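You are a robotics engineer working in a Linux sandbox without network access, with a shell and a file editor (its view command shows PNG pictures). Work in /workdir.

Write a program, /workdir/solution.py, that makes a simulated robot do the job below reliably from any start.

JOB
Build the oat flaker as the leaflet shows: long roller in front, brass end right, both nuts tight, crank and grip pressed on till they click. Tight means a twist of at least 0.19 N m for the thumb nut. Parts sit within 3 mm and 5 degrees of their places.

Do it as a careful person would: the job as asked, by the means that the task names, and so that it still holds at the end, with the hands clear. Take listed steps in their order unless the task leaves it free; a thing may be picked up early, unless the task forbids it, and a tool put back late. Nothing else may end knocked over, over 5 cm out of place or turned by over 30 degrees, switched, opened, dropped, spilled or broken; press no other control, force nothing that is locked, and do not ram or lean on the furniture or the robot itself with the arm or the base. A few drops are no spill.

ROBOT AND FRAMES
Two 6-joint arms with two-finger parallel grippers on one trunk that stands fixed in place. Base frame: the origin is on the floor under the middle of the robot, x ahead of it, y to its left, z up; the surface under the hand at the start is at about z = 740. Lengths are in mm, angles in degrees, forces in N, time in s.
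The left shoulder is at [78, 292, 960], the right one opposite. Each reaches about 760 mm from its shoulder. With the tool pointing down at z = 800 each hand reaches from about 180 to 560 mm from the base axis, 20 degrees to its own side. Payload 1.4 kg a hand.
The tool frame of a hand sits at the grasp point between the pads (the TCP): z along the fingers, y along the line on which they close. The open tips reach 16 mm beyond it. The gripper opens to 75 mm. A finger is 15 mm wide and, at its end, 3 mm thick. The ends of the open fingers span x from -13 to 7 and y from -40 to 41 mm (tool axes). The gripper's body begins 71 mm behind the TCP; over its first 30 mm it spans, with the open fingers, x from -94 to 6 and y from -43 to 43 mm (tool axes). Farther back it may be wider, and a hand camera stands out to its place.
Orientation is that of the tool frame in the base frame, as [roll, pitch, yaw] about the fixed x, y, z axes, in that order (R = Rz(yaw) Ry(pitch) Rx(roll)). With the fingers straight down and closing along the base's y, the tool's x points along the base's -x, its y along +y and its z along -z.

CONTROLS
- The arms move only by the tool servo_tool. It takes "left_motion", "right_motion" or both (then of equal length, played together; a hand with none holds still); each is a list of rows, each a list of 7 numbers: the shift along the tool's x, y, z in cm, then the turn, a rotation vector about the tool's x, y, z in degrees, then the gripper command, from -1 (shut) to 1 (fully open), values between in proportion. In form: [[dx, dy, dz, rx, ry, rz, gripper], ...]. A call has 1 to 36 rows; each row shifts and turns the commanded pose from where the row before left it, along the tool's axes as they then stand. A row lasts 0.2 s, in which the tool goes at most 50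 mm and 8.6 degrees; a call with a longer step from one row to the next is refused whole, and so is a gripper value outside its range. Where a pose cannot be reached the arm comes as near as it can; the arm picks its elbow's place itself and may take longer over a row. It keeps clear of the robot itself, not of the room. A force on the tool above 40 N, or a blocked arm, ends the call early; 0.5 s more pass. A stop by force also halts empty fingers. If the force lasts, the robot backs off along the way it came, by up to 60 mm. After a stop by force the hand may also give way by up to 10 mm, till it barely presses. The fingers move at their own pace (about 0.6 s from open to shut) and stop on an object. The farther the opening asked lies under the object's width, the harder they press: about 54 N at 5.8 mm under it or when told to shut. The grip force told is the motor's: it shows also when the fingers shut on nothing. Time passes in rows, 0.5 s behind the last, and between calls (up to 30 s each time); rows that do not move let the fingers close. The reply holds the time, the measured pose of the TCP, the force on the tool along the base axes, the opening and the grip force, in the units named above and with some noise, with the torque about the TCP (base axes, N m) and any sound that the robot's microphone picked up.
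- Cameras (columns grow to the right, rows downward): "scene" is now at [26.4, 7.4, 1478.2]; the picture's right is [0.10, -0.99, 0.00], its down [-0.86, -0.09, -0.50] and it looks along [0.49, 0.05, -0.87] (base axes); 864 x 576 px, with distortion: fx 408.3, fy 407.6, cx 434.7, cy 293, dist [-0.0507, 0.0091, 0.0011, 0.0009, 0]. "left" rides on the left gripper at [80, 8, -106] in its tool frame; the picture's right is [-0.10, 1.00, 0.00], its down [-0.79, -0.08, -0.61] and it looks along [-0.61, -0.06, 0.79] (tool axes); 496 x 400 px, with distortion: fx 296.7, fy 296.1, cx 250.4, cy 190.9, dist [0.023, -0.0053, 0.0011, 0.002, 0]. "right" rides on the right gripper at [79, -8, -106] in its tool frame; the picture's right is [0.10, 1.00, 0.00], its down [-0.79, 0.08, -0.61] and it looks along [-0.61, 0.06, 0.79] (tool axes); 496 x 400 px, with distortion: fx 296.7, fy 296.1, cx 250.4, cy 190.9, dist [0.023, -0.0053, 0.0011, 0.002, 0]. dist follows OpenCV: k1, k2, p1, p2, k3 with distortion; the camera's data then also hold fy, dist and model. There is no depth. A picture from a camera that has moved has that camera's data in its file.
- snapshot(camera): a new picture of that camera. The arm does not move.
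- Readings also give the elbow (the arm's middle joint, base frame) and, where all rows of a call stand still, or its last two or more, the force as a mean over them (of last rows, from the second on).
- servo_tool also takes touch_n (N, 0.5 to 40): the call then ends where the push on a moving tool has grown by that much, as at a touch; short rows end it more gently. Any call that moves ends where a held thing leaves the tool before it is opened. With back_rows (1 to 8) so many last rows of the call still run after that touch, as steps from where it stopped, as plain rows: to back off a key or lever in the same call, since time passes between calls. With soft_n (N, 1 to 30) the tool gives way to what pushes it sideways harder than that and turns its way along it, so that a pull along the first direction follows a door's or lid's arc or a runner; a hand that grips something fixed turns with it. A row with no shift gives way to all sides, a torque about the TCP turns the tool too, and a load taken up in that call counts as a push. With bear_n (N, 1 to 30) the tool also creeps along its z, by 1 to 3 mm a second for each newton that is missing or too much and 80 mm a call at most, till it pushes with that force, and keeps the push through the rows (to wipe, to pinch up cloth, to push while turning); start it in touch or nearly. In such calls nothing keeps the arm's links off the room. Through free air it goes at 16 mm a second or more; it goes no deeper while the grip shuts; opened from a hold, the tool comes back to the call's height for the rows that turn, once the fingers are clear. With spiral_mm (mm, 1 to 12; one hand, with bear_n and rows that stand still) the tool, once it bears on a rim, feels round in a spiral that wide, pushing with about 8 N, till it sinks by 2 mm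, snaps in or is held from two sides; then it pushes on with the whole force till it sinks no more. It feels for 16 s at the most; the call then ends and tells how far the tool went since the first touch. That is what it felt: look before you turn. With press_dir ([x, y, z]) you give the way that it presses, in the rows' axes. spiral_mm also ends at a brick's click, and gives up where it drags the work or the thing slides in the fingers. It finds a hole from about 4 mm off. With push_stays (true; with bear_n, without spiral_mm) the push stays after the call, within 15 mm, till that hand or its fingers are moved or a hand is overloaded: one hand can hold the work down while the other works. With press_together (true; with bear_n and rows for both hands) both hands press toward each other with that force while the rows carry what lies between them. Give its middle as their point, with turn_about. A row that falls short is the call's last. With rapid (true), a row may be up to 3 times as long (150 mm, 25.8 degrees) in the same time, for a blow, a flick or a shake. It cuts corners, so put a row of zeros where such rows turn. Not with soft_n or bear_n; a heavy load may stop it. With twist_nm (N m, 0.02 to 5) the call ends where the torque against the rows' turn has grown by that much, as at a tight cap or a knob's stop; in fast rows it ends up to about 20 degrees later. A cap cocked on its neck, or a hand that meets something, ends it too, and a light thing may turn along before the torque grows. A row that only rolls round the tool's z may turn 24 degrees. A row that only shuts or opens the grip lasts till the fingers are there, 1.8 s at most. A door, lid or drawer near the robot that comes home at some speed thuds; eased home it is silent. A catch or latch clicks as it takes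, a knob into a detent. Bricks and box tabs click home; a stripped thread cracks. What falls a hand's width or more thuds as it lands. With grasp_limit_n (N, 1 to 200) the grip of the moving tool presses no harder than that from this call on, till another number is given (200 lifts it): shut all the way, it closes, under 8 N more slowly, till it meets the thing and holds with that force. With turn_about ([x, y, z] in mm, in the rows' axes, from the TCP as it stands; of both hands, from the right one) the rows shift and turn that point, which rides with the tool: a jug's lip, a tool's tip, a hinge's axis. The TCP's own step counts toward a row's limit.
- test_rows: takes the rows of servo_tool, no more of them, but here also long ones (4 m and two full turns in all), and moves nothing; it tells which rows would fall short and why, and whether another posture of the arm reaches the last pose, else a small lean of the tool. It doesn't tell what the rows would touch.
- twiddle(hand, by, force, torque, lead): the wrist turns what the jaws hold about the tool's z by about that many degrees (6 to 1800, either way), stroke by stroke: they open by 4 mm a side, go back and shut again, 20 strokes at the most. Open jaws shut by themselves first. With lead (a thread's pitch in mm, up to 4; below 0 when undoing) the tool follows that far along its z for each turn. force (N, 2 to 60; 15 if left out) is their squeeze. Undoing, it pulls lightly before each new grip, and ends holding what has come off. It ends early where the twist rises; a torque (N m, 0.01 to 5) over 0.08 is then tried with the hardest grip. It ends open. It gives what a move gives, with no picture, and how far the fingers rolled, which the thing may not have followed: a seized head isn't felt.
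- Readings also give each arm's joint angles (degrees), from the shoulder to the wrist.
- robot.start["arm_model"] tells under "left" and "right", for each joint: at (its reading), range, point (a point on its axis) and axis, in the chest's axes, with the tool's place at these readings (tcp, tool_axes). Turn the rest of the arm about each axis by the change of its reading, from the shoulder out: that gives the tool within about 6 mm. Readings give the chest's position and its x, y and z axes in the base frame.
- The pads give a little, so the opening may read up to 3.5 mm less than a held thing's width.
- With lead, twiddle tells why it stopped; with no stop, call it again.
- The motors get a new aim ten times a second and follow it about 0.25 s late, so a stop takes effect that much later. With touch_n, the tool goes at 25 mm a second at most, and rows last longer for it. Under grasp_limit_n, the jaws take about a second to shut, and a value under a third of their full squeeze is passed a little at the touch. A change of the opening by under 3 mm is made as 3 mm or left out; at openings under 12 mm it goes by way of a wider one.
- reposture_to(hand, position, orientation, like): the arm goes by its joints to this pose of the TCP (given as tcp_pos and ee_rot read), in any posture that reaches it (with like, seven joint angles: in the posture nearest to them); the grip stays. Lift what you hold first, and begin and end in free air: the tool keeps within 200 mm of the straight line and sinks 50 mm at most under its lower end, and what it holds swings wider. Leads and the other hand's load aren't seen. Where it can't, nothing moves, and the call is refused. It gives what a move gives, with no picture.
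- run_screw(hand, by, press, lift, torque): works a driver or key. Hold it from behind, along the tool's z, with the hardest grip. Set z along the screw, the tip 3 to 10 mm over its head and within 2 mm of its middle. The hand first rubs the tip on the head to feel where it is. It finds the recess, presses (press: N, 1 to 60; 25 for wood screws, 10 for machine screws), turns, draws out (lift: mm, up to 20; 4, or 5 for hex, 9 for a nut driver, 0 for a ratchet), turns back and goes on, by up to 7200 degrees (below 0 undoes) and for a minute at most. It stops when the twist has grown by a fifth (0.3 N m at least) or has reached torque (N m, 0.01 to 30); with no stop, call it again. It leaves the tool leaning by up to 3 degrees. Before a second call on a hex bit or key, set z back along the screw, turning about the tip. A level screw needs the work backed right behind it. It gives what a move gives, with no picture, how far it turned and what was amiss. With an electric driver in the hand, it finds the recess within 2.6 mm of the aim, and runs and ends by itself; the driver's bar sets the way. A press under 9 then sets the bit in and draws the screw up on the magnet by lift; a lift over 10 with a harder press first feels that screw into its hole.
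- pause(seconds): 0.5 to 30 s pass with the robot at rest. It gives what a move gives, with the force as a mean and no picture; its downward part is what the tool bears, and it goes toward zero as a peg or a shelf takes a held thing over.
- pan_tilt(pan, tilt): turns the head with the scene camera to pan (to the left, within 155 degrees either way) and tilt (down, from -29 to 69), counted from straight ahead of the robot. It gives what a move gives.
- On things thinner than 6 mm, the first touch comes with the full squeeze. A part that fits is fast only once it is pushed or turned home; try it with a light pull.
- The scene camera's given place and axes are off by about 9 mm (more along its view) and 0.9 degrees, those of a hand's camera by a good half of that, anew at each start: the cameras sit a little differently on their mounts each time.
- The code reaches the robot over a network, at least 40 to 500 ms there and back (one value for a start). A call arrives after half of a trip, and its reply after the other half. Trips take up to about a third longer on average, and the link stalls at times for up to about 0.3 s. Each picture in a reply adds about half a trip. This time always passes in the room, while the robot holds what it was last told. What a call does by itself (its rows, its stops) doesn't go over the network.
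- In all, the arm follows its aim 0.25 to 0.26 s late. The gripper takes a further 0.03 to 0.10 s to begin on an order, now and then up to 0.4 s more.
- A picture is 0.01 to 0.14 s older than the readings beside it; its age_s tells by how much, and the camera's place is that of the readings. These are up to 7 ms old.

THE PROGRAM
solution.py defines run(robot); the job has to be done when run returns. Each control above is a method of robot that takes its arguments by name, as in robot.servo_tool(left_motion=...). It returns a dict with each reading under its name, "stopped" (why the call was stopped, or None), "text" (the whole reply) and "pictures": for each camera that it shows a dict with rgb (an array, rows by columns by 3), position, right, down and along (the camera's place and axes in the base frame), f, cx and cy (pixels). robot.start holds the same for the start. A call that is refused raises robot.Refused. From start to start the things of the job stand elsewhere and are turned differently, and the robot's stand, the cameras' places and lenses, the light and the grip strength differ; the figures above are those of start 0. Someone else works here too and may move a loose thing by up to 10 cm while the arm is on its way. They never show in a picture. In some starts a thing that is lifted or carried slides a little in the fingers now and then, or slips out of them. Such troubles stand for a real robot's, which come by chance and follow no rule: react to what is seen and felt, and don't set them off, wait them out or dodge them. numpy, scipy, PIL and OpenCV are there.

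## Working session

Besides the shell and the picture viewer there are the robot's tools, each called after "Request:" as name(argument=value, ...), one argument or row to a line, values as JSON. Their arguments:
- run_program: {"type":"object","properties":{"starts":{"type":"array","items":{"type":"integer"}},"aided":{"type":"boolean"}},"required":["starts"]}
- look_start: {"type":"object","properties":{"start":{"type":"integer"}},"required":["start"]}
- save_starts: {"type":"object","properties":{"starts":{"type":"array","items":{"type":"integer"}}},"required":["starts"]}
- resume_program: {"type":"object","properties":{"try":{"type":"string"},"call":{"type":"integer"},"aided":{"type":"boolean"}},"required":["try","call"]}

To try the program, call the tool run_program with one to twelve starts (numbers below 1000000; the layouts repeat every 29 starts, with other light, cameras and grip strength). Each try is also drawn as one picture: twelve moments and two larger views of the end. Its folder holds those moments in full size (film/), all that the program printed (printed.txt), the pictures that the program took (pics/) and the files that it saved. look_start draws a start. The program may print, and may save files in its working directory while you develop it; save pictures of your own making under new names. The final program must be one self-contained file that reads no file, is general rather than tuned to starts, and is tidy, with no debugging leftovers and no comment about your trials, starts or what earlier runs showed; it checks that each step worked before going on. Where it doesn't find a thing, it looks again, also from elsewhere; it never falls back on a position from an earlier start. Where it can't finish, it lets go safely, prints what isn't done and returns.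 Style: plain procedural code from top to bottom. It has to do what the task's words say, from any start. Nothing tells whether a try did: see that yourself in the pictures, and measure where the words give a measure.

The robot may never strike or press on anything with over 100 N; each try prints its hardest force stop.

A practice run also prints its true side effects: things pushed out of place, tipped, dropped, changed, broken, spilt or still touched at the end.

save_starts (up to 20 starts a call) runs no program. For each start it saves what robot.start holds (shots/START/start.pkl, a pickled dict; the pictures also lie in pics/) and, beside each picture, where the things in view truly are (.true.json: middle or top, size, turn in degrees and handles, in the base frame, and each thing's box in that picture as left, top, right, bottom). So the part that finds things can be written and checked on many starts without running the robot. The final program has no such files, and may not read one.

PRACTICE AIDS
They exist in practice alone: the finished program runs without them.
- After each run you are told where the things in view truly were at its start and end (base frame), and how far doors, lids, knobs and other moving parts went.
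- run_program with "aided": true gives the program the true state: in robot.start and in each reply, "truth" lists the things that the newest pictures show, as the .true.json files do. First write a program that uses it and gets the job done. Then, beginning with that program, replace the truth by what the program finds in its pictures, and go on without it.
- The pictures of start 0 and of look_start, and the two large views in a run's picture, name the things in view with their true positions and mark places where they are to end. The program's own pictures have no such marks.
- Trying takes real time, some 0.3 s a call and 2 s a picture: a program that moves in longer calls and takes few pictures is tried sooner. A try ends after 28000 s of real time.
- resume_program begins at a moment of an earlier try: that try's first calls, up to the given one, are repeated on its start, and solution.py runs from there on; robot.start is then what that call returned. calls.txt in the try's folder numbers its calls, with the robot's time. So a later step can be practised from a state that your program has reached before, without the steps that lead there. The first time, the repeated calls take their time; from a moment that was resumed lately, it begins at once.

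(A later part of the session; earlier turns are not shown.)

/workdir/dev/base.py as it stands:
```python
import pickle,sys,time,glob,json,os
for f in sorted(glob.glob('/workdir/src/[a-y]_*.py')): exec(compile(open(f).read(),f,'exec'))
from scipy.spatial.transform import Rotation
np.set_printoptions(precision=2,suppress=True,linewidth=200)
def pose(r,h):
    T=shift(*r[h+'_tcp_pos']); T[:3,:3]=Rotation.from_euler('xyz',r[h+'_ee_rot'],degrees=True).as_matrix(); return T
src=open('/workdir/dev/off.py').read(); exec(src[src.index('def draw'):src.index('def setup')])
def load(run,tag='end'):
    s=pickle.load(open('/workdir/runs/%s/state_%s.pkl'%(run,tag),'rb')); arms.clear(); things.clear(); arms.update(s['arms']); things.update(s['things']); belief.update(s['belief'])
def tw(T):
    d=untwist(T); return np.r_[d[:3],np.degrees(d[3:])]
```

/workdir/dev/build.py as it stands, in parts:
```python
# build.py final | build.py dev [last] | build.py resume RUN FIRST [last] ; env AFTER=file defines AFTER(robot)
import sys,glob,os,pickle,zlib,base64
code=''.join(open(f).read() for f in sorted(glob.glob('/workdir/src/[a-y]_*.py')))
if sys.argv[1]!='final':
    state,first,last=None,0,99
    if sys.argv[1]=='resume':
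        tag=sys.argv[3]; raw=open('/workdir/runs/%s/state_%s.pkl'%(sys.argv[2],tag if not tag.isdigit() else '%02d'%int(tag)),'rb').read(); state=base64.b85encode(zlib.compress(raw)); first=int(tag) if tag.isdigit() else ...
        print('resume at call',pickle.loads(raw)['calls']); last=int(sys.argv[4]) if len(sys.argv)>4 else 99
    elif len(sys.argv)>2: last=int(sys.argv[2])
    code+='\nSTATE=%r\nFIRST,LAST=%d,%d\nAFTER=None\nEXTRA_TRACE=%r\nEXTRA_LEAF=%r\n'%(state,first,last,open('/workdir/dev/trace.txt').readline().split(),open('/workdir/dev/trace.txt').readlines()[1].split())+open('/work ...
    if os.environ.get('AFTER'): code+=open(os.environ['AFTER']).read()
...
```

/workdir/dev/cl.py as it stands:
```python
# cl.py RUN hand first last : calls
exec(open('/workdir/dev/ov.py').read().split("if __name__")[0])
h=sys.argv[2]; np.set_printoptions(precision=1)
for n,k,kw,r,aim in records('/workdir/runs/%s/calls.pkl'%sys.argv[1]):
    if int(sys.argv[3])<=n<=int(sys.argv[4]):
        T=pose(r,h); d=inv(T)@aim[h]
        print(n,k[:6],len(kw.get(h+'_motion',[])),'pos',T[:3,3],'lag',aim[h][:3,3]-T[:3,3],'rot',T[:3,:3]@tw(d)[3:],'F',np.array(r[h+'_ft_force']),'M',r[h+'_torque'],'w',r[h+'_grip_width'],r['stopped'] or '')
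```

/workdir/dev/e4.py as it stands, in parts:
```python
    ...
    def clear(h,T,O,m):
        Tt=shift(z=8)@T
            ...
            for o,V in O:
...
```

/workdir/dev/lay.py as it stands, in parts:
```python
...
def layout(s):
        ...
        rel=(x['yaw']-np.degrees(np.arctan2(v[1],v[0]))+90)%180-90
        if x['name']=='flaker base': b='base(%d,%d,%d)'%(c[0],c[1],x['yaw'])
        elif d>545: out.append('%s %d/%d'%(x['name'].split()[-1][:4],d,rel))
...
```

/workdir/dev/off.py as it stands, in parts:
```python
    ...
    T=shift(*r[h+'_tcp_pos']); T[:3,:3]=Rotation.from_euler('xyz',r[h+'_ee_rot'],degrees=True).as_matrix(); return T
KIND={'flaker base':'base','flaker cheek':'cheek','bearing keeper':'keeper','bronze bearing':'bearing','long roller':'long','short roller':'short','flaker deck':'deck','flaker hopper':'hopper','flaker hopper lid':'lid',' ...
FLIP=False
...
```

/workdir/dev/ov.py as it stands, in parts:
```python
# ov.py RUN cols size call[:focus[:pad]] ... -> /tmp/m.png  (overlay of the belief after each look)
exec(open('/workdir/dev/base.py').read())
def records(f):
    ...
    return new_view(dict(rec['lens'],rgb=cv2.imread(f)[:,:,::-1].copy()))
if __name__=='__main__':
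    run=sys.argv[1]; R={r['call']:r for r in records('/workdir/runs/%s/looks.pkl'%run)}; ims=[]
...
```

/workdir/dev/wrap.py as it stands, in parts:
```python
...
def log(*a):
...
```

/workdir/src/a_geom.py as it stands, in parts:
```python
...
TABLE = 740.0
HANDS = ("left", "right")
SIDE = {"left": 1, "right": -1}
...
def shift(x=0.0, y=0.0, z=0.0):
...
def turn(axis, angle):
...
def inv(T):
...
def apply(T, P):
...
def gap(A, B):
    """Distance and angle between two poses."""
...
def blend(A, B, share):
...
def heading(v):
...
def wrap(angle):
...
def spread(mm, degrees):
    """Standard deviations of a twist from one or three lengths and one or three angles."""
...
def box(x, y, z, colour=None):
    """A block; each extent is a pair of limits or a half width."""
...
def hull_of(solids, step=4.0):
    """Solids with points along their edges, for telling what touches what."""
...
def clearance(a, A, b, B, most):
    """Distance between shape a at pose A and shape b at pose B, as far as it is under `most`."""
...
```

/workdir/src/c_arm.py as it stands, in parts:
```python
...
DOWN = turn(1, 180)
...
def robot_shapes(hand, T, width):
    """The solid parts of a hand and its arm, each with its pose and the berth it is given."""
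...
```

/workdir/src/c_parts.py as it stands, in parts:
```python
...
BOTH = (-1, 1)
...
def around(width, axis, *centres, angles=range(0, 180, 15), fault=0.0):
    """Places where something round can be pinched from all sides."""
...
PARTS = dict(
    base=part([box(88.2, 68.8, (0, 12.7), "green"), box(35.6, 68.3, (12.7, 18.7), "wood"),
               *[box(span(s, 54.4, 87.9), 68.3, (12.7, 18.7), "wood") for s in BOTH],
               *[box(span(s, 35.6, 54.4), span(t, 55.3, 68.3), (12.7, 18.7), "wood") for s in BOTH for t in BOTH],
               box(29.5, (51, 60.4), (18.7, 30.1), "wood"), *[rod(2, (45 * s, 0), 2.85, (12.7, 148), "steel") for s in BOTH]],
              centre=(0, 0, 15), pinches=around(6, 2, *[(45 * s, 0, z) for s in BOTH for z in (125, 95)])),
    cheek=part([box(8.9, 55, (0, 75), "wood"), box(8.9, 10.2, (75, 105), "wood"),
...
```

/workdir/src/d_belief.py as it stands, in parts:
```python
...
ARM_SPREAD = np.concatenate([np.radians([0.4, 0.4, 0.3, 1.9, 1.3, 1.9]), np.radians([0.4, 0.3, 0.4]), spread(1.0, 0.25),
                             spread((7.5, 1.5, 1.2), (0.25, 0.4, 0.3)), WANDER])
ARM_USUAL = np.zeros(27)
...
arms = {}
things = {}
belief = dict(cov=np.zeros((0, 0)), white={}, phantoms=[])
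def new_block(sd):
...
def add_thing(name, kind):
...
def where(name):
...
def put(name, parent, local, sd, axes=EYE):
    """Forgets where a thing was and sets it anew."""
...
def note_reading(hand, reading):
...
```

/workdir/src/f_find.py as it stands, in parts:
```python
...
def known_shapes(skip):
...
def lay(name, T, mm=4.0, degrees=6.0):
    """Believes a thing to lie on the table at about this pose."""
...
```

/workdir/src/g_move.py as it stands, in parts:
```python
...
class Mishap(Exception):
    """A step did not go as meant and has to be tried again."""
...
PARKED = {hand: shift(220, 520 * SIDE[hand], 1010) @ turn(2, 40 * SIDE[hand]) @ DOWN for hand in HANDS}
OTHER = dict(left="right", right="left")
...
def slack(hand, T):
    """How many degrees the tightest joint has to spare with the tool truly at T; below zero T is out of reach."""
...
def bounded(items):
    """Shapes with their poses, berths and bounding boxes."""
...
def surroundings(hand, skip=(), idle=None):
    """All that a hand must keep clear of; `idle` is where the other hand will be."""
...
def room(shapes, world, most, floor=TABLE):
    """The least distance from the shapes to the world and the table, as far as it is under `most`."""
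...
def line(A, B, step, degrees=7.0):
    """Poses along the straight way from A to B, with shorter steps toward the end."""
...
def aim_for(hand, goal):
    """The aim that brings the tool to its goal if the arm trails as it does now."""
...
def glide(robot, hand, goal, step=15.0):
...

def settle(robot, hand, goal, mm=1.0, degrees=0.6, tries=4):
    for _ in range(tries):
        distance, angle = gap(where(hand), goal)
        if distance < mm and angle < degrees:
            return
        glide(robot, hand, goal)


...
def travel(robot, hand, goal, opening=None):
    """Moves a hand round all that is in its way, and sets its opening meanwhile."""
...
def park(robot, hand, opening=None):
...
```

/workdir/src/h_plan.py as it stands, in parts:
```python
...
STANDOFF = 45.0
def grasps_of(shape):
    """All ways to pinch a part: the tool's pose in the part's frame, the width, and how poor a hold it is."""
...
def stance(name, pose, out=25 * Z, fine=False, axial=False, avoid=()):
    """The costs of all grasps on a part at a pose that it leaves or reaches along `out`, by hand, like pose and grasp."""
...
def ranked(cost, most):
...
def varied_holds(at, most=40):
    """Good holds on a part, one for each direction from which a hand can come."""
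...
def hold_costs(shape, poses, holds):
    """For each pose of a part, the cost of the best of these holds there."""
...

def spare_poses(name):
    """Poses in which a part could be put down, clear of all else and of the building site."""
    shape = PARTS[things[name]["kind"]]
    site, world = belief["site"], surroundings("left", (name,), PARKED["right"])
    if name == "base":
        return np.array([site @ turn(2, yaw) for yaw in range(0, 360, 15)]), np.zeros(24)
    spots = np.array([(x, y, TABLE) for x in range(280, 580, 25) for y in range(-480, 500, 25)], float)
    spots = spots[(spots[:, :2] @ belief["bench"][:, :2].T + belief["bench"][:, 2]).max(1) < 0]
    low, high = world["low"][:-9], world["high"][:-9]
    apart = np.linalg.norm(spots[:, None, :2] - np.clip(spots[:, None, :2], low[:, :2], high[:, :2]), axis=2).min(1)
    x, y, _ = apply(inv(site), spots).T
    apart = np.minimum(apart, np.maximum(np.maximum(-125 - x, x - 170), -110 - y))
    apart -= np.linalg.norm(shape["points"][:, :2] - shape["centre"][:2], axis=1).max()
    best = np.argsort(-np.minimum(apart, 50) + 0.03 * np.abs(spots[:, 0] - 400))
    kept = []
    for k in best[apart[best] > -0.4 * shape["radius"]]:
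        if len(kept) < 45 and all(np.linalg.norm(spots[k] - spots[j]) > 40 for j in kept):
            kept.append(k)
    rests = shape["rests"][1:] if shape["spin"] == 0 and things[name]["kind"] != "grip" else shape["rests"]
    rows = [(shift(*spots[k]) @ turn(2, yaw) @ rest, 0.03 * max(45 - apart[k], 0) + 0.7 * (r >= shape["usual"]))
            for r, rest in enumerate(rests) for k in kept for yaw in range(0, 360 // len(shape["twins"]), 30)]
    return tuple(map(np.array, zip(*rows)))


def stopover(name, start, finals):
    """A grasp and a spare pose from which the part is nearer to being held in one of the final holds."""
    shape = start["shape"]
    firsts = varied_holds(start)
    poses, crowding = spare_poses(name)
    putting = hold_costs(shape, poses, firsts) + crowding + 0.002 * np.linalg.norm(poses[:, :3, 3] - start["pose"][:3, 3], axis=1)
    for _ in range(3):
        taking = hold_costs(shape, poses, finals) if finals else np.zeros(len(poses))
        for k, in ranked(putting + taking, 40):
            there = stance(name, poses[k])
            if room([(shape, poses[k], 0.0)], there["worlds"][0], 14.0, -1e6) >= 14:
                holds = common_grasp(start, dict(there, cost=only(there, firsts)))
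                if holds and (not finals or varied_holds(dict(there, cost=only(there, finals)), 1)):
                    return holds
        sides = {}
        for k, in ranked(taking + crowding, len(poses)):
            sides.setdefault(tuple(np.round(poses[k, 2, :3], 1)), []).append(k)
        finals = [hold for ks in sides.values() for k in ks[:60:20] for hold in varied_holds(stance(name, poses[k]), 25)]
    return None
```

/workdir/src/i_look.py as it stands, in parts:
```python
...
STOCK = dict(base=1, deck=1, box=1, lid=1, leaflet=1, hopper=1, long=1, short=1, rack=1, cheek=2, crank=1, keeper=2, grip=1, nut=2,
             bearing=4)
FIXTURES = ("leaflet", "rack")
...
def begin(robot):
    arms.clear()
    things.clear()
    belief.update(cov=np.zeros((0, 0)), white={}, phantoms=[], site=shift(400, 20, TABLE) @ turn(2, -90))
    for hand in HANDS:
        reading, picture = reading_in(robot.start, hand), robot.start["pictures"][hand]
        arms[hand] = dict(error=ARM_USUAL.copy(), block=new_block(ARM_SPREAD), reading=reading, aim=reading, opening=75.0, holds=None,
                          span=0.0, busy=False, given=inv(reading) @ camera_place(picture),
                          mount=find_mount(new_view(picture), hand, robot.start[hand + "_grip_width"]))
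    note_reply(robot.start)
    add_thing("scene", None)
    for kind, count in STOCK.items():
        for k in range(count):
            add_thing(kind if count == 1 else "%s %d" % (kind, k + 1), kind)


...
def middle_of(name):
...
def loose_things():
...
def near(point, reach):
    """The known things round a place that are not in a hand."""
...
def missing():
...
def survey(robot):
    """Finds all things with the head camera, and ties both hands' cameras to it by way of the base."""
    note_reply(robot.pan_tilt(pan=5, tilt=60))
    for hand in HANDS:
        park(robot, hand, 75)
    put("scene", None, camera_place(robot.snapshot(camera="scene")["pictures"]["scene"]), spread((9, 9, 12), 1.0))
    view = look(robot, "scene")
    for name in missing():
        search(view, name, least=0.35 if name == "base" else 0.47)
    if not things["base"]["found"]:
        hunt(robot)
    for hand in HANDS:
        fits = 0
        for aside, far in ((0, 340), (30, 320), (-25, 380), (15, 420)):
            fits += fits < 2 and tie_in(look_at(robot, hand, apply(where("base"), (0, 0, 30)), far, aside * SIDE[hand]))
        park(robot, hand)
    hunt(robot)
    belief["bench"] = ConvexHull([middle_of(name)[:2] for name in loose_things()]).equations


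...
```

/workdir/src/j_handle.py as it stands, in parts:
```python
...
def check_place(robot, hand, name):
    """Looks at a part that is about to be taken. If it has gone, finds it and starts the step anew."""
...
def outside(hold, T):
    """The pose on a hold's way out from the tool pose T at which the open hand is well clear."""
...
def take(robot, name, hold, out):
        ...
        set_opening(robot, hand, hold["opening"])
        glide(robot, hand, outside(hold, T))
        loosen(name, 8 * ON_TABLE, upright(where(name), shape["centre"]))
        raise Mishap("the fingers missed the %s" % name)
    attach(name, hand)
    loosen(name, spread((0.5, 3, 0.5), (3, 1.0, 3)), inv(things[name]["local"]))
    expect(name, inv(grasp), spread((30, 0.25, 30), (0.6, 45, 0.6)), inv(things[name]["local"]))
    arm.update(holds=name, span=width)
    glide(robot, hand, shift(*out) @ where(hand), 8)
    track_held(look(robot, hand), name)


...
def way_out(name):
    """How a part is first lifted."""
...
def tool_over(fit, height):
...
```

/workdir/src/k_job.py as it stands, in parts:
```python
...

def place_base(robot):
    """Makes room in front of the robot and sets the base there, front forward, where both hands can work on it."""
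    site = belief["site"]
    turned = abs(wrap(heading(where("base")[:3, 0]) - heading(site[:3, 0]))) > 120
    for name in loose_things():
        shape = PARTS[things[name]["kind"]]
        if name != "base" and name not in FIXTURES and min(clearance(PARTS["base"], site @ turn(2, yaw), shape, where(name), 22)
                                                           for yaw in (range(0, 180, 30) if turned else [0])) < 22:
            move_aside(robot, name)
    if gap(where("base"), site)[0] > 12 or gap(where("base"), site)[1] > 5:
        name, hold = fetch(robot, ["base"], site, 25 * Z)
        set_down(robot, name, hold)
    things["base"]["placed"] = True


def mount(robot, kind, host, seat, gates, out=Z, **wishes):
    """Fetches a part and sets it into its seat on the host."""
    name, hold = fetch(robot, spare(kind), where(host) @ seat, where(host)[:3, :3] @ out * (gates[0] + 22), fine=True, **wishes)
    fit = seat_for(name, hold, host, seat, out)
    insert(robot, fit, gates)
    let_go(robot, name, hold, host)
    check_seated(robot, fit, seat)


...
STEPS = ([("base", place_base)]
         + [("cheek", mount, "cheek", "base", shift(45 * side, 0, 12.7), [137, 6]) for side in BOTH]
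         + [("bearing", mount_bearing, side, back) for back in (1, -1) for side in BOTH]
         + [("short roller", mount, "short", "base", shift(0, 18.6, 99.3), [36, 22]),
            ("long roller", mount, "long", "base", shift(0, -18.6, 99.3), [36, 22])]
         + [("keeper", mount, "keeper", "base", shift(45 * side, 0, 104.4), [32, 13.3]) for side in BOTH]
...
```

```bash
cd /workdir
python3 - <<'EOF'
p='src/h_plan.py'; s=open(p).read()
a=s.index('def spare_poses'); b=s.index('def stopover')
s=s[:a]+'''def spare_poses(name):
    """Poses in which a part could be put down, clear of all else and of the room that is kept for the work, and how crowded each is."""
    shape = PARTS[things[name]["kind"]]
    spots = np.array([(x, y, TABLE) for x in range(260, 640, 15) for y in range(-520, 540, 15)], float)
    apart = 25 - (spots[:, :2] @ belief["bench"][:, :2].T + belief["bench"][:, 2]).max(1) * 2
    for other, T in known_shapes(name) + belief["reserved"]:
        P = apply(inv(T), spots + (0, 0, 10))
        apart = np.minimum(apart, np.linalg.norm(P - np.clip(P, other["low"], other["high"]), axis=1) - 0.12 * other["high"][2])
    apart -= min(shape["radius"], np.linalg.norm(shape["points"] - shape["centre"], axis=1).max())
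    far = np.hypot(spots[:, 0] - 60, np.abs(spots[:, 1]) - 300)
    crowding, kept = 0.03 * np.maximum(40 - apart, 0) + 0.004 * np.maximum(far - 400, 0), []
    for k in np.argsort(crowding):
        if len(kept) < 45 and apart[k] > -0.4 * shape["radius"] and all(np.linalg.norm(spots[k] - spots[j]) > 40 for j in kept):
            kept.append(k)
    rests = shape["rests"][1:] if things[name]["kind"] in ("long", "short") else shape["rests"]
    rows = [(shift(*spots[k]) @ turn(2, yaw) @ rest, crowding[k] + 0.7 * (r >= shape["usual"]))
            for r, rest in enumerate(rests) for k in kept for yaw in range(0, 360 // len(shape["twins"]), 30)]
    if not rows:
        raise Mishap("there is no room to put the %s down" % name)
    return tuple(map(np.array, zip(*rows)))


'''+s[b:]
s=s.replace('''            there = stance(name, poses[k])
            if room([(shape, poses[k], 0.0)], there["worlds"][0], 14.0, -1e6) >= 14:
                holds''','''            if all(clearance(shape, poses[k], other, T, 14.0) >= 14 for other, T in known_shapes(name) + belief["reserved"]):
                there = stance(name, poses[k])
                holds''')
open(p,'w').write(s)

p='src/c_parts.py'; s=open(p).read()
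s=s.replace('''              centre=(0, 0, 15), pinches=around(6, 2, *[(45 * s, 0, z) for s in BOTH for z in (125, 95)])),''','''              centre=(0, 0, 15)),''')
open(p,'w').write(s)

p='src/g_move.py'; s=open(p).read()
s=s.replace('''        if distance < mm and angle < degrees:
            return
        glide(robot, hand, goal)
''','''        if distance < mm and angle < degrees or distance > 6 and distance > 0.7 * before:
            return
        before = distance
        glide(robot, hand, goal)
''').replace('''tries=4):
    for _ in range(tries):''','''tries=4):
    before = np.inf
    for _ in range(tries):''')
open(p,'w').write(s)

p='src/i_look.py'; s=open(p).read()
s=s.replace("phantoms=[], site=shift(400, 20, TABLE) @ turn(2, -90))","phantoms=[], reserved=[])")
s=s.replace('''ConvexHull([middle_of(name)[:2] for name in loose_things()]).equations''','''ConvexHull([P[:2] for shape, T in known_shapes(None) for P in apply(T, shape["points"]) if P[2] < TABLE + 15]).equations''')
open(p,'w').write(s)

p='src/j_handle.py'; s=open(p).read()
s=s.replace('''    glide(robot, hand, shift(*out) @ where(hand), 8)
''','''    T = shift(*out) @ where(hand)
    glide(robot, hand, T, 8)
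    settle(robot, hand, T, 5.0, 3.0, 1)
''')
open(p,'w').write(s)

p='src/k_job.py'; s=open(p).read()
a=s.index('def place_base'); b=s.index('def mount(')
s=s[:a]+s[b:]
open('src/l_job.py','w').write(s)
import os; os.remove(p)
open('src/k_base.py','w').write('''

# ------------------------------------------------------------------ sliding the base to where both hands reach over it

ROD_OPENING = 24.0
WORK_ROOM = hull_of([box((-100, 150), (-130, 75), (0, 20))], 8.0)


def base_path(site):
    """The poses that the base passes: a small turn is made on the way, a large one at the site."""
    start = where("base")
    yaw, swing = heading(start[:3, 0]), wrap(heading(site[:3, 0]) - heading(start[:3, 0]))
    early = swing if abs(swing) < 35 else 0
    steps = np.linspace(0, 1, 2 + int(max(gap(start, site)[0] / 25, abs(early) / 10)))
    path = [shift(*start[:2, 3] + share * (site - start)[:2, 3], TABLE) @ turn(2, yaw + share * early) for share in steps]
    return path + [site @ turn(2, angle) for angle in np.linspace(early - swing, 0, 1 + int(abs(swing - early) / 12))[1:]]


def in_the_way(path):
    return [name for name in loose_things() if name not in ("base", "leaflet")
            and min(clearance(PARTS["base"], T, PARTS[things[name]["kind"]], where(name), 18) for T in path) < 18]


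def choose_site():
    sites = [shift(405, y, TABLE) @ turn(2, -90) for y in range(-30, 101, 10)]
    return min(sites, key=lambda site: abs(site[1, 3] - 30) / 70 + sum(
        50 if name in FIXTURES else 1 + PARTS[things[name]["kind"]]["radius"] / 50 for name in in_the_way(base_path(site))))


def on_rod(grip, base):
    return shift(*apply(base, (45 * grip["side"], 0, grip["height"]))) @ grip["axes"]


def rod_grips(hand, path):
    """Ways for a hand to hold a rod, each with its shapes at the poses of the path that it can follow."""
    world, grips = surroundings(hand, ("base",), PARKED[OTHER[hand]]), []
    worlds = [bounded(world["items"] + [(PARTS["base"], T, 0.0)]) for T in path]
    for side, swing, (height, tilt) in itertools.product(BOTH, (10, 30, 50, 70), ((65, 48), (85, 38), (105, 25), (105, 50))):
        grip = dict(hand=hand, side=side, height=height, opening=ROD_OPENING, shapes=[],
                    axes=turn(2, -swing * SIDE[hand]) @ turn(1, -tilt) @ DOWN @ shift(1.5, 0, -5))
        grip["way"] = -STANDOFF * grip["axes"][:3, 2]
        for T, there in zip(path, worlds):
            tool = on_rod(grip, T)
            shapes = robot_shapes(hand, tool, ROD_OPENING)
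            if min(slack(hand, tool), slack(hand, shift(*grip["way"]) @ tool)) < 3 or room(shapes, there, 7) < 7:
                break
            grip["shapes"].append(shapes)
        grips.append(grip)
    return grips


def plan_slide(path):
    """A grip for each hand, and how many poses of the path they can take the base through."""
    pairs = [pair for pair in itertools.product(*[rod_grips(hand, path) for hand in HANDS]) if pair[0]["side"] != pair[1]["side"]]
    best, most = None, 1

    def merit(pair, count):
        return count - sum(grip["height"] for grip in pair) / 250

    for pair in sorted(pairs, key=lambda pair: -merit(pair, min(len(grip["shapes"]) for grip in pair))):
        steps = list(zip(pair[0]["shapes"], pair[1]["shapes"]))
        if best and merit(pair, len(steps)) <= merit(best, most):
            break
        count = next((k for k, (left, right) in enumerate(steps) if room(left, bounded(right), 20) < 20), len(steps))
        if count > 1 and (not best or merit(pair, count) > merit(best, most)):
            best, most = pair, count
    if not best:
        raise Mishap("the rods of the base cannot be reached")
    return best, most


def slide_base(robot, grips, path):
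    """Takes a rod in each hand and slides the base along the path; it is too heavy to lift."""
    for grip in grips:
        travel(robot, grip["hand"], outside(grip, on_rod(grip, where("base"))), ROD_OPENING)
        check_place(robot, grip["hand"], "base")
        glide(robot, grip["hand"], shift(*grip["way"]) @ on_rod(grip, where("base")), 10)
        glide(robot, grip["hand"], on_rod(grip, where("base")), 10)
        settle(robot, grip["hand"], on_rod(grip, where("base")), 2.0, 2.0, 2)
        set_opening(robot, grip["hand"], 0)
        if not 3 < arms[grip["hand"]]["width"] < 8:
            raise Mishap("the fingers missed a rod")
    lags = {hand: inv(arm["reading"]) @ arm["aim"] for hand, arm in arms.items()}
    try:
        for part_way in (path[1:], path[-1:]):
            aims = {grip["hand"]: [arms[grip["hand"]]["aim"]] for grip in grips}
            for T in part_way:
                goals = {grip["hand"]: aim_for(grip["hand"], on_rod(grip, T)) for grip in grips}
                for hand, goal in goals.items():
                    aims[hand] += [blend(aims[hand][-1], goal, share) for share in (0.25, 0.5, 0.75, 1)]
            play(robot, aims)
    finally:
        left, right = (apply(where(grip["hand"]), (-1.5, 0, 5)) for grip in sorted(grips, key=lambda grip: grip["side"]))
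        lay("base", shift(*(left + right)[:2] / 2, TABLE) @ turn(2, heading(right - left)), 3.0, 3.0)
    play(robot, {hand: line(arm["aim"], arm["reading"] @ lags[hand], 5) for hand, arm in arms.items()})
    for grip in grips[::-1]:
        set_opening(robot, grip["hand"], ROD_OPENING)
        glide(robot, grip["hand"], outside(grip, where(grip["hand"])), 10)
        track_loose(look(robot, grip["hand"]), "base")
        park(robot, grip["hand"])


def place_base(robot):
    """Clears a way and brings the base before the robot, front forward."""
    site = choose_site()
    for _ in range(16):
        path = base_path(site)
        belief["reserved"] = [(PARTS["base"], T) for T in path] + [(WORK_ROOM, site)]
        blockers = [name for name in in_the_way(path) if name not in FIXTURES]
        if gap(where("base"), site)[0] < 12 and gap(where("base"), site)[1] < 6:
            belief["reserved"] = [(WORK_ROOM, where("base"))]
            things["base"]["placed"] = True
            return
        if blockers:
            move_aside(robot, blockers[0])
        else:
            refresh(robot)
            if not set(in_the_way(path)) - set(FIXTURES):
                grips, count = plan_slide(path)
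                slide_base(robot, grips, path[:count])
    raise Mishap("the base did not get to its place")
''')
EOF
cat > dev/fake.py <<'EOF'
# offline dry run of the planning: kinematic robot, no pictures.  fake.py layouts...
exec(open('/workdir/dev/base.py').read())
import traceback
sys.path.insert(0,'/workdir/dev'); from lay import layout
KIND={'flaker base':'base','flaker cheek':'cheek','bearing keeper':'keeper','bronze bearing':'bearing','short roller':'short','long roller':'long','flaker deck':'deck','flaker hopper':'hopper','flaker hopper lid':'lid','flake box':'box','thumb nut':'nut'}
OUT=[]
def setup(s):
    arms.clear(); things.clear(); belief.update(cov=np.zeros((0,0)),white={},phantoms=[],reserved=[])
    f='/workdir/dev/states/%d.pkl'%s
    for h in HANDS:
        arms[h]=dict(error=ARM_USUAL.copy(),block=new_block(ARM_SPREAD),reading=PARKED[h],aim=PARKED[h],opening=75.,width=75.,holds=None,span=0.,busy=False,force=np.zeros(3)); note_reading(h,PARKED[h])
    add_thing('scene',None)
    for kind,count in STOCK.items():
        for k in range(count): add_thing(kind if count==1 else '%s %d'%(kind,k+1),kind)
    def place(kind,T):
        n=[n for n in missing() if things[n]['kind']==kind]
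        if n: lay(n[0],T,.5,.5); things[n[0]]['found']=True
    if os.path.exists(f):
        for n,t in pickle.load(open(f,'rb'))['things'].items():
            if t['found']: place(t['kind'],t['local'])
    else:
        for x in layout(s):
            k=KIND.get(x['name'])
            if k:
                T=turn(2,x['yaw']+(90 if k in('long','short') else 0))@PARTS[k]['rests'][0]; c=apply(T,PARTS[k]['mid']); place(k,shift(x['centre'][0]-c[0],x['centre'][1]-c[1],TABLE)@T)
        m=(middle_of('short')+apply(where('long'),(0,0,0)))/2; place('rack',shift(m[0],m[1],TABLE)@turn(2,heading(where('short')[:3,0])))
        b=where('base')[:3,3]; place('leaflet',shift(b[0]+180,b[1],TABLE)@turn(2,-90))
        rng=np.random.default_rng(s)
        for n in missing():
            k=things[n]['kind']
            if k:
                for _ in range(999):
                    T=shift(rng.uniform(260,480),rng.uniform(-350,100),TABLE)@turn(2,rng.uniform(0,360))@PARTS[k]['rests'][rng.integers(PARTS[k]['usual']) if k=='grip' else 0]
                    if all(clearance(PARTS[k],T,o,U,30)>=30 for o,U in known_shapes(n)): place(k,T); break
    belief['bench']=ConvexHull([P[:2] for shape,T in known_shapes(None) for P in apply(T,shape['points']) if P[2]<TABLE+15]).equations
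def play(robot,paths,**kw):
    for h,p in paths.items():
        arms[h]['aim']=p[-1]; note_reading(h,p[-1]); arms[h]['width']=max(arms[h]['opening'],arms[h]['span'],5.7)
    return dict(text='',stopped=None)
look=lambda *a:None
track_loose=track_held=inspect=lambda *a:True
confirm=check_place=lambda *a:None
def refresh(robot):
    for h in HANDS: park(robot,h)
def check_seated(robot,fit,seat,*a): put(fit['name'],fit['host'],seat,spread(.3,.3)); things[fit['name']]['placed']=True
def insert(robot,fit,gates,*a):
    travel(robot,fit['hand'],tool_over(fit,gates[0]+22)); glide(robot,fit['hand'],tool_over(fit,0)); T=where(fit['hand'])
    OUT.append('%s%d'%(fit['hand'][0],np.degrees(np.arccos(-T[2,2]))))
_take,_aside,_slide,_so=take,move_aside,plan_slide,set_opening
W={}
def take(robot,name,hold,out):
    W[hold['hand']]=grasps_of(PARTS[things[name]['kind']])['width'][hold['g']]; _take(robot,name,hold,out); W.clear()
def set_opening(robot,hand,o):
    _so(robot,hand,o)
    if o==0 and hand in W: arms[hand]['width']=W[hand]
def move_aside(robot,name,finals=()): OUT.append(('~' if not finals else '*')+name[:4]); _aside(robot,name,finals)
def plan_slide(path):
    g,c=_slide(path); OUT.append('slide%d/%d(%s)'%(c,len(path),','.join(str(x['height']) for x in g))); return g,c
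if os.path.exists('/workdir/dev/fake2.py'): exec(open('/workdir/dev/fake2.py').read())
if __name__=='__main__':
  for s in map(int,sys.argv[1:]):
    setup(s); OUT.clear(); t0=time.time(); worst=0
    for label,step,*d in STEPS[:int(os.environ.get('N',99))]:
        t1=time.time()
        try: refresh(None); step(None,*d); worst=max(worst,time.time()-t1)
        except Mishap as e: OUT.append('\n   FAIL %s: %s'%(label,e)); break
    print(s,'%.0fs/%.0f'%(time.time()-t0,worst),' '.join(OUT),flush=True)
EOF
cat > dev/all.sh <<'EOF'
cd /workdir; export OMP_NUM_THREADS=1 OPENBLAS_NUM_THREADS=1
python3 dev/fake.py $(seq 0 2 28) > /tmp/a.txt 2>&1 & python3 dev/fake.py $(seq 1 2 28) > /tmp/b.txt 2>&1; wait; cat /tmp/a.txt /tmp/b.txt
EOF
mkdir -p dev/states; cp runs/011_start0/state_00.pkl dev/states/0.pkl; cp runs/011_start2/state_00.pkl dev/states/2.pkl
export OMP_NUM_THREADS=1 OPENBLAS_NUM_THREADS=1; python3 dev/fake.py 0 2; python3 - <<'EOF'
import sys; sys.path.insert(0,'/workdir/dev'); exec(open('/workdir/dev/base.py').read()); load('011_start0','00')
for n in things: print(n, where(n)[:3,3].round(), round(heading(where(n)[:3,0])), end=' | ')
EOF
```

```text
scene [  22.    6. 1488.] -85 | base [512. 122. 741.] -94 | deck [538. -79. 740.] 90 | box [ 373. -142.  740.] 80 | lid [ 382. -277.  740.] 113 | leaflet [655. 125. 740.] -90 | hopper [ 540. -249.  740.] 31 | long [354. 366. 768.] -92 | short [425. 364. 768.] 88 | rack [388. 365. 740.] 88 | cheek 1 [515. 392. 740.] 57 | cheek 2 [562. 272. 740.] 106 | crank [ 247. -108.  751.] -153 | keeper 1 [616. 526. 740.] 28 | keeper 2 [465. 561. 740.] 36 | grip [370. -24. 740.] -30 | nut 1 [356. 125. 740.] 0 | nut 2 [296. -39. 740.] 0 | bearing 1 [397. 209. 740.] 19 | bearing 2 [283. 175. 740.] 7 | bearing 3 [350. 235. 740.] 10 |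 bearing 4 [302.  39. 740.] 145 | /workdir/dev/fake.py:48: RuntimeWarning: invalid value encountered in arccos
  OUT.append('%s%d'%(fit['hand'][0],np.degrees(np.arccos(-T[2,2]))))
Traceback (most recent call last):
  File "/workdir/dev/fake.py", line 65, in <module>
    try: refresh(None); step(None,*d); worst=max(worst,time.time()-t1)
                        ~~~~^^^^^^^^^
  File "/workdir/src/l_job.py", line 25, in mount_bearing
    mount(robot, "bearing", seated_at("cheek", shift(45 * side)), shift(0, 18.6 * back, 75), [30])
    ~~~~~^^^^^^^^^^^^^^^^^^^^^^^^^^^^^^^^^^^^^^^^^^^^^^^^^^^^^^^^^^^^^^^^^^^^^^^^^^^^^^^^^^^^^^^^^
  File "/workdir/src/l_job.py", line 19, in mount
    insert(robot, fit, gates)
    ~~~~~~^^^^^^^^^^^^^^^^^^^
  File "/workdir/dev/fake.py", line 48, in insert
    OUT.append('%s%d'%(fit['hand'][0],np.degrees(np.arccos(-T[2,2]))))
               ~~~~~~^~~~~~~~~~~~~~~~~~~~~~~~~~~~~~~~~~~~~~~~~~~~~~~~
ValueError: cannot convert float NaN to integer
```

```bash
cd /workdir && python3 - <<'EOF'
p='dev/fake.py'; s=open(p).read()
s=s.replace("arms[h]['aim']=p[-1]; note_reading(h,p[-1]);","T=p[-1].copy(); u,_,v=np.linalg.svd(T[:3,:3]); T[:3,:3]=u@v; arms[h]['aim']=T; note_reading(h,T);").replace("np.arccos(-T[2,2])","np.arccos(min(1,-T[2,2]))")
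open(p,'w').write(s)
EOF
time bash dev/all.sh
```

```text
0 11s/3 ~nut  ~bear ~bear slide6/6(65,105) l29 l29 l14 l14 l14 l0 l21 l45 l15 *keep l30 r29 r59 r44
2 4s/0 ~grip ~nut  ~nut  
   FAIL base: the rods of the base cannot be reached
4 7s/3 ~nut  ~nut  slide6/6(65,65) l29 l44 l29 l29 l14 *bear 
   FAIL bearing: the bearing 1 cannot be reached
6 8s/2 ~nut  ~bear ~bear slide7/7(65,65) l29 l44 l14 l44 l15 r14 l21 l45 l30 l29 r30 *nut  r60 r44
8 14s/0 ~cran ~nut  ~bear slide12/21(65,105) slide3/11(105,65) slide2/10(105,65) slide2/10(105,65) slide2/10(105,65) slide2/10(105,65) slide2/10(105,65) slide2/10(105,65) slide2/10(105,65) slide2/10(105,65) slide2/10(105,65) slide2/10(105,65) slide2/10(105,65) 
   FAIL base: the base did not get to its place
10 9s/0 ~deck ~box 
   FAIL base: the box cannot be reached
12 16s/4 ~nut  ~nut  ~bear ~bear ~bear slide7/7(65,65) l29 l29 l0 l0 l0 r14 l21 l45 l30 *keep l30 r30 *nut  *nut  l30 r44
14 11s/2 ~cran ~bear ~bear slide6/6(65,105) l29 l29 l14 l29 l0 l14 l21 l45 l30 l29 r30 *nut  
   FAIL nut: the nut 1 cannot be reached
16 8s/2 ~hopp ~bear ~bear ~bear slide8/8(65,105) l29 l44 l0 l15 l14 l0 l21 l61 l15 *keep l30 r29 r30 r45
18 10s/4 ~nut  ~nut  ~bear ~bear ~bear slide8/8(65,65) l29 l44 l14 l30 l15 r15 l21 l45 l15 *keep l30 *deck 
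   FAIL deck: the deck cannot be reached
20 10s/3 ~box ~cran ~nut  ~bear slide6/6(65,105) l29 l29 l0 r29 l14 l14 l21 l45 l45 *keep l29 r30 r59 r29
22 9s/2 ~nut  ~bear slide8/8(65,65) l29 l29 l15 r29 l14 l15 l21 l45 l30 l30 r29 *nut  r59 r44
24 13s/5 ~nut  ~bear slide5/5(65,105) l29 l29 l15 l14 l15 *bear r0 l21 l45 l29 l44 r29 r30 r29
26 1s/0 ~cran 
   FAIL base: the crank cannot be reached
28 10s/2 ~nut  ~nut  slide7/7(65,65) l29 l44 l14 l44 l14 l15 l21 l45 r44 *keep 
   FAIL keeper: the keeper 1 cannot be reached
1 12s/5 ~nut  ~bear ~bear slide7/7(105,65) l29 l44 l14 l15 l0 l15 l21 l61 l30 *keep l30 r14 *nut  r30 r44
3 3s/0 ~grip ~nut  ~bear ~bear 
   FAIL base: the rods of the base cannot be reached
5 14s/0 ~nut  ~bear ~bear slide9/18(65,105) slide2/10(105,65) slide2/10(105,65) slide2/10(105,65) slide2/10(105,65) slide2/10(105,65) slide2/10(105,65) slide2/10(105,65) slide2/10(105,65) slide2/10(105,65) slide2/10(105,65) slide2/10(105,65) slide2/10(105,65) 
   FAIL base: the base did not get to its place
7 14s/0 ~cran ~nut  ~bear slide10/19(65,105) slide3/11(105,65) slide2/10(105,65) slide2/10(105,65) slide2/10(105,65) slide2/10(105,65) slide2/10(105,65) slide2/10(105,65) slide2/10(105,65) slide2/10(105,65) slide2/10(105,65) slide2/10(105,65) slide2/10(105,65) 
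   FAIL base: the base did not get to its place
9 8s/0 ~deck ~nut  ~nut  ~bear ~bear 
   FAIL base: the bearing 4 cannot be reached
11 7s/2 ~deck slide5/5(65,65) l29 l44 l14 l29 l14 *bear 
   FAIL bearing: the bearing 3 cannot be reached
13 8s/3 ~nut  ~nut  ~bear ~bear slide8/8(65,65) l44 l44 l15 r14 r29 l15 l21 l61 l30 l44 r29 *nut  r59 r29
15 1s/0 ~deck 
   FAIL base: the deck cannot be reached
17 3s/0 ~cran ~nut  ~nut  ~bear 
   FAIL base: the rods of the base cannot be reached
19 10s/0 ~deck ~nut  ~nut  ~bear 
   FAIL base: the bearing 4 cannot be reached
21 9s/2 ~cran ~bear slide7/7(65,105) l29 l44 l14 r14 l15 l0 l21 l45 l30 l30 r30 *nut  r30 r30
23 11s/3 ~cran ~nut  ~bear ~bear slide8/8(65,105) l29 l29 l29 r14 l15 r14 l21 l61 l30 l44 r30 *nut  *hopp 
   FAIL hopper: the hopper cannot be reached
25 10s/2 ~nut  ~bear slide8/8(65,65) l29 l29 l0 r44 l0 l15 l21 l45 l30 l30 r30 *nut  *nut  r30 r44
27 8s/3 ~deck ~grip ~bear slide6/6(65,65) l29 l29 l14 l14 l15 *bear 
   FAIL bearing: the bearing 1 cannot be reached
real	2m24.625s
user	4m21.059s
sys	0m0.720s
```

```bash
cd /workdir && printf 'look_at slide_base\nease tie_in plan_slide\n' > dev/trace.txt; python3 dev/build.py resume 011_start0 0 11
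```

```text
resume at call 15
```

Request:
resume_program(
  try="011_start0",
  call=15,
  aided=true,
)

```text
start 0: the program ran to its end; ended at 91 s after 35 calls; force stops 0; side effects: none; picture: runs/012_start0/film.png
truly, at the start (base frame, mm): flaker base middle [518.0, 130.0, 815.0], turned -93.0 degrees; flaker cheek middle [567.0, 280.0, 792.0], turned -74.0 degrees; bearing keeper middle [621.0, 536.0, 752.0], turned 29.0 degrees; bronze bearing middle [355.0, 242.0, 755.0], turned 10.0 degrees; bronze bearing middle [289.0, 181.0, 755.0], turned 7.0 degrees; flaker cheek middle [520.0, 399.0, 792.0], turned -123.0 degrees; bearing keeper middle [469.0, 569.0, 752.0], turned 37.0 degrees; bronze bearing middle [308.0, 46.0, 755.0], turned 145.0 degrees; bronze bearing middle [402.0, 216.0, 755.0], turned 19.0 degrees; long roller middle [358.0, 360.0, 768.0], turned 179.0 degrees; short roller middle [429.0, 371.0, 768.0], turned 179.0 degrees; flaker deck middle [546.0, -71.0, 744.0], turned -90.0 degrees; flaker hopper middle [548.0, -241.0, 784.0], turned -149.0 degrees; flaker hopper lid middle [390.0, -270.0, 757.0], turned 113.0 degrees; flake box middle [389.0, -135.0, 762.0], turned 80.0 degrees; thumb nut middle [361.0, 131.0, 748.0], turned -62.0 degrees
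truly, at the end (base frame, mm): flaker base middle [518.0, 130.0, 815.0], turned -93.0 degrees; flaker cheek middle [567.0, 280.0, 792.0], turned -74.0 degrees; bronze bearing middle [355.0, 242.0, 755.0], turned 10.0 degrees; bronze bearing middle [289.0, 181.0, 755.0], turned 7.0 degrees; flaker cheek middle [520.0, 399.0, 792.0], turned -123.0 degrees; bronze bearing middle [308.0, 46.0, 755.0], turned 145.0 degrees; bronze bearing middle [401.0, 216.0, 755.0], turned 19.0 degrees; long roller middle [358.0, 360.0, 768.0], turned 179.0 degrees; short roller middle [429.0, 371.0, 768.0], turned 179.0 degrees; flaker deck middle [546.0, -71.0, 744.0], turned -90.0 degrees; flaker hopper middle [548.0, -241.0, 784.0], turned -149.0 degrees; flaker hopper lid middle [390.0, -270.0, 757.0], turned 113.0 degrees; flake box middle [389.0, -135.0, 762.0], turned 80.0 degrees; thumb nut middle [489.0, 328.0, 748.0], turned -137.0 degrees; thumb nut middle [303.0, -32.0, 748.0], turned 124.0 degrees; crank arm middle [256.0, -134.0, 750.0], turned -62.0 degrees
0 mishap 50 stopped in row 5 (left hand): the held thing left the tool; the commanded pose is now the measured one
, hand, T, 8)
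    ~~~~~^^^^^^^^^^^^^^^^^^^
  File "solution.py", line 1131, in glide
    play(robot, {hand: line(arms[hand]["aim"], aim_for(hand, goal), step)})
    ~~~~^^^^^^^^^^^^^^^^^^^^^^^^^^^^^^^^^^^^^^^^^^^^^^^^^^^^^^^^^^^^^^^^^^^
  File "solution.py", line 1107, in play
    raise Mishap(reply["stopped"] or ("a part slipped out" if lost else "a pose was out of reach"))
<run_path>.Mishap: stopped in row 5 (left hand): the held thing left the tool; the commanded pose is now the measured one

last step done None calls 50 real 42 cpu 4 sim 91
```

```bash
cd /workdir && cut -c1-200 runs/012_start0/log.txt | grep -v "^ *File\|\^\^\|~~~" | sed -n '/move_aside bear/,/MISHAP/p'; export OMP_NUM_THREADS=1 OPENBLAS_NUM_THREADS=1; python3 dev/cl.py 012_start0 left 42 50; head -3 runs/012_start0/calls.txt; ls runs/012_start0/pics | grep png | tr '\n' ' '; sed -i 's/f=fs\[calls.index(rec\[.call.\])-len(calls)\]/f=fs[rec["snap"]-1]/' dev/ov.py;  python3 dev/ov.py 012_start0 3 500 39 41 43
```

```text
  39    77 move_aside bearing 1
  39    77  common_grasp {..} {..} -> ([left g122 v0 open41 cost0.3 way[ 0. -0. 45.]],[left g122 v0 open41 cost0.6 way[-0. -0. 45.]])  
  39    77  stopover bearing 1 {..} () -> ([left g122 v0 open41 cost0.3 way[ 0. -0. 45.]],[left g122 v0 open41 cost0.6 way[-0. -0. 45.]])  
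  39    77  take bearing 1 [left g122 v0 open41 cost0.3 way[ 0. -0. 45.]] [ 0.  0. 25.]
  40    82   travel left [397. 208. 813.] 41.2 ->   
  40    82   check_place left bearing 1
  41    82    confirm base:0.68 bearing2:0.63 bearing3:0.66
  41    82    track bearing 1 True m0.72/q0.73/L483/s4 m0.73/q0.73/L483/s2 moved [ 0.1  0.5 -0.2 -0.2  0.1 -0. ]
  43    84   check_place left bearing 1
  44    84    confirm base:0.68 bearing3:0.73 bearing2:0.65
  44    84    track bearing 1 True m0.72/q0.72/L543/s1 m0.73/q0.73/L546/s2 moved [ 0.   0.1 -0.1 -0.1 -0.   0. ]
  49    90   set_opening left 0 ->   
  50    91   CALL servo_tool {} | left joints allow a turn about the tool's z of: [60.0, -180.0] stopped in row 5 (left hand): the held thing left the tool; the commanded pose is now the measured one
  50    91 MISHAP stopped in row 5 (left hand): the held thing left the tool; the commanded pose is now the measured one
42 servo_ 1 pos [404.2 215.3 811.4] lag [-3.5  4.  -6.4] rot [ 0.7  0.7 -0.2] F [0.6 0.2 1.3] M [-0.03, 0.04, 0.02] w 41.0 
43 servo_ 3 pos [403.2 215.2 790.9] lag [-3.7  4.5 -6.6] rot [ 0.6  0.7 -0.1] F [ 0.6 -0.2 -0.2] M [0.01, 0.07, 0.02] w 41.0 
45 servo_ 4 pos [403.7 215.9 765.1] lag [-4.   5.2 -6.3] rot [0.5 0.6 0.1] F [-2.1 -0.4  0. ] M [-0.01, 0.05, 0.04] w 41.0 
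46 servo_ 1 pos [402.6 216.6 763.8] lag [-3.7  4.6 -4.4] rot [0.4 0.6 0.1] F [ 4.6 -3.4 -1.7] M [0.01, 0.02, 0.03] w 41.0 
47 servo_ 1 pos [401.3 217.3 763.4] lag [-2.2  3.4 -2.2] rot [ 0.2  0.4 -0. ] F [-4.6  1.   1.2] M [-0.02, -0.11, -0.01] w 41.0 
48 servo_ 1 pos [403.1 216.3 765.6] lag [-2.4  3.2 -2.1] rot [ 0.3  0.  -0.2] F [ 0.   0.2 -1.2] M [0.02, 0.0, 0.01] w 41.0 
49 servo_ 3 pos [403.4 216.  765.7] lag [-2.7  3.5 -2.2] rot [ 0.2  0.2 -0.1] F [ 1.4 -1.1  0.7] M [0.02, 0.05, 0.01] w 24.7 
50 servo_ 5 pos [402.8 216.5 788.3] lag [-2.1  3.   0.3] rot [ 0.2  0.2 -0.2] F [ 0.1  0.5 -1. ] M [-0.02, -0.01, 0.0] w 0.0 stopped in row 5 (left hand): the held thing left the tool; the commanded pose is now the measured one
1 1.4 s pan_tilt
2 4.6 s servo_tool
3 8.2 s servo_tool
022_scene.png 024_left.png 027_left.png 036_left.png 039_left.png 050_left.png 052_left.png 056_left.png 
```

View /tmp/m.png

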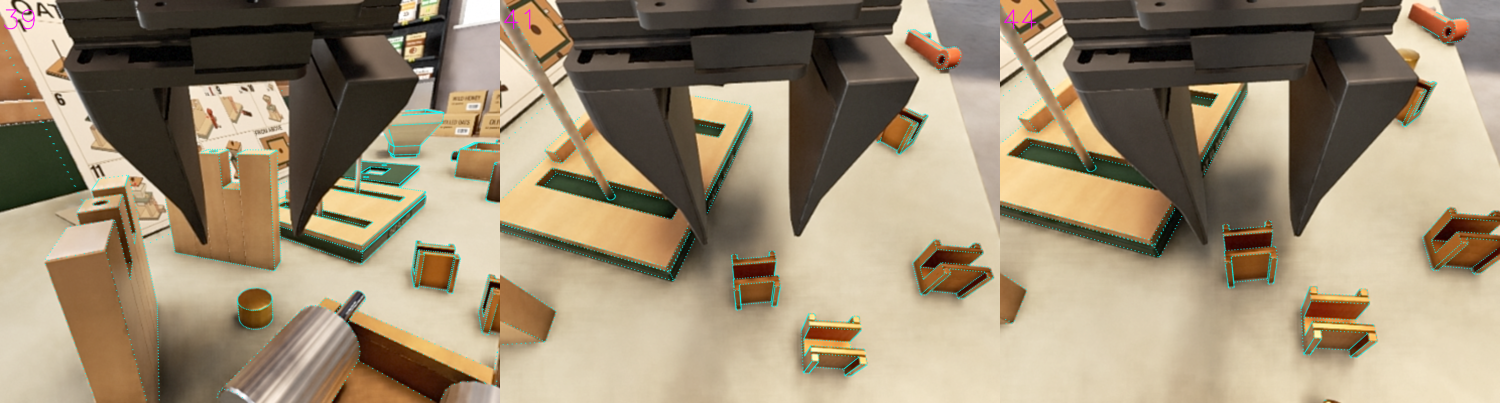

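```bash
cd /workdir && cat > /tmp/d3.py <<'EOF'
import sys; args=sys.argv[1:]; sys.argv=sys.argv[:1]
exec(open('/workdir/dev/fake.py').read())
def diag(name,finals):
    start=stance(name,where(name),way_out(name)); shape=start['shape']; firsts=varied_holds(start)
    fin=np.isfinite(start['cost'].min(1))
    print('  at',where(name)[:3,3].round(),round(heading(where(name)[:3,0])),'up',where(name)[2,:3].round(1),'kin',fin.sum(1),'checked',len(start['known']),'firsts',len(firsts),'finals',len(finals),'near',[n for n in near(middle_of(name),70)])
    if firsts:
        poses,cr=spare_poses(name); put_=hold_costs(shape,poses,firsts); tk=hold_costs(shape,poses,finals) if finals else 0*cr
        ok=np.array([all(clearance(shape,P,o,T,14.)>=14 for o,T in known_shapes(name)+belief['reserved']) for P in poses[:600]])
        print('  poses',len(poses),'crowd',np.sort(cr)[[0,len(cr)//2]],'putting',np.isfinite(put_).sum(),'taking',np.isfinite(tk).sum(),'both',np.isfinite(put_+tk).sum(),'clear',ok.mean(), 'clear of top40',[int(all(clearance(shape,poses[k],o,T,14.)>=14 for o,T in known_shapes(name)+belief['reserved'])) for k, in ranked(put_+tk+cr,40)].count(1))
_m=move_aside
def move_aside(robot,name,finals=()):
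    try: _m(robot,name,finals)
    except Mishap as e: print(s,e); diag(name,finals); raise
for s in map(int,args):
    setup(s)
    try:
        for label,step,*d in STEPS: refresh(None); step(None,*d)
    except Mishap as e: pass
EOF
export OMP_NUM_THREADS=1 OPENBLAS_NUM_THREADS=1; python3 /tmp/d3.py 4 10 14 18 26 28 > /tmp/a.txt & python3 /tmp/d3.py 9 11 15 19 23 27 > /tmp/b.txt; wait; cat /tmp/a.txt /tmp/b.txt
```

```text
4 the bearing 1 cannot be reached
  at [648. -84. 740.] 21 up [0. 0. 1.] kin [0 8] checked 8 firsts 0 finals 22 near ['bearing 1']
10 the box cannot be reached
  at [413. -19. 740.] -82 up [0. 0. 1.] kin [373 372] checked 407 firsts 24 finals 0 near ['box']
  poses 252 crowd [1.56 2.66] putting 139 taking 252 both 139 clear 0.08333333333333333 clear of top40 0
14 the nut 1 cannot be reached
  at [287.  70. 740.] -90 up [0. 0. 1.] kin [34 34] checked 68 firsts 0 finals 4 near ['base', 'nut 1']
18 the deck cannot be reached
  at [662. -63. 740.] -98 up [0. 0. 1.] kin [0 3] checked 3 firsts 0 finals 37 near ['deck']
26 the crank cannot be reached
  at [415.  44. 751.] -163 up [0.  1.  0.1] kin [36 73] checked 109 firsts 0 finals 0 near ['crank', 'bearing 2']
28 the keeper 1 cannot be reached
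  at [782. 445. 740.] 66 up [0. 0. 1.] kin [28  0] checked 28 firsts 0 finals 24 near ['keeper 1']
9 the bearing 4 cannot be reached
  at [630.  99. 740.] -120 up [0. 0. 1.] kin [32  0] checked 32 firsts 0 finals 0 near ['base', 'bearing 4']
11 the bearing 3 cannot be reached
  at [581. 156. 740.] 105 up [0. 0. 1.] kin [82  0] checked 82 firsts 0 finals 22 near ['bearing 3']
15 the deck cannot be reached
  at [646. -34. 740.] -92 up [0. 0. 1.] kin [2 4] checked 6 firsts 0 finals 0 near ['deck']
19 the bearing 4 cannot be reached
  at [617.  45. 740.] -107 up [0. 0. 1.] kin [28  0] checked 28 firsts 0 finals 0 near ['base', 'bearing 4']
23 the hopper cannot be reached
  at [ 769. -167.  740.] 115 up [0. 0. 1.] kin [ 0 19] checked 19 firsts 0 finals 36 near ['hopper']
27 the bearing 1 cannot be reached
  at [588. 100. 740.] -78 up [0. 0. 1.] kin [48  8] checked 56 firsts 0 finals 24 near ['bearing 1']
```

```bash
cd /workdir && cat > dev/after_survey.py <<'EOF'
def AFTER(robot):
    begin(robot); survey(robot); print("missing", missing())
    for h in HANDS: travel(robot, h, shift(-60, 640 * SIDE[h], 1100) @ turn(2, 110 * SIDE[h]) @ turn(1, -60) @ DOWN)
    robot.pan_tilt(pan=150, tilt=-20)
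EOF
AFTER=dev/after_survey.py python3 dev/build.py dev 0
```

```text
(no output)
```

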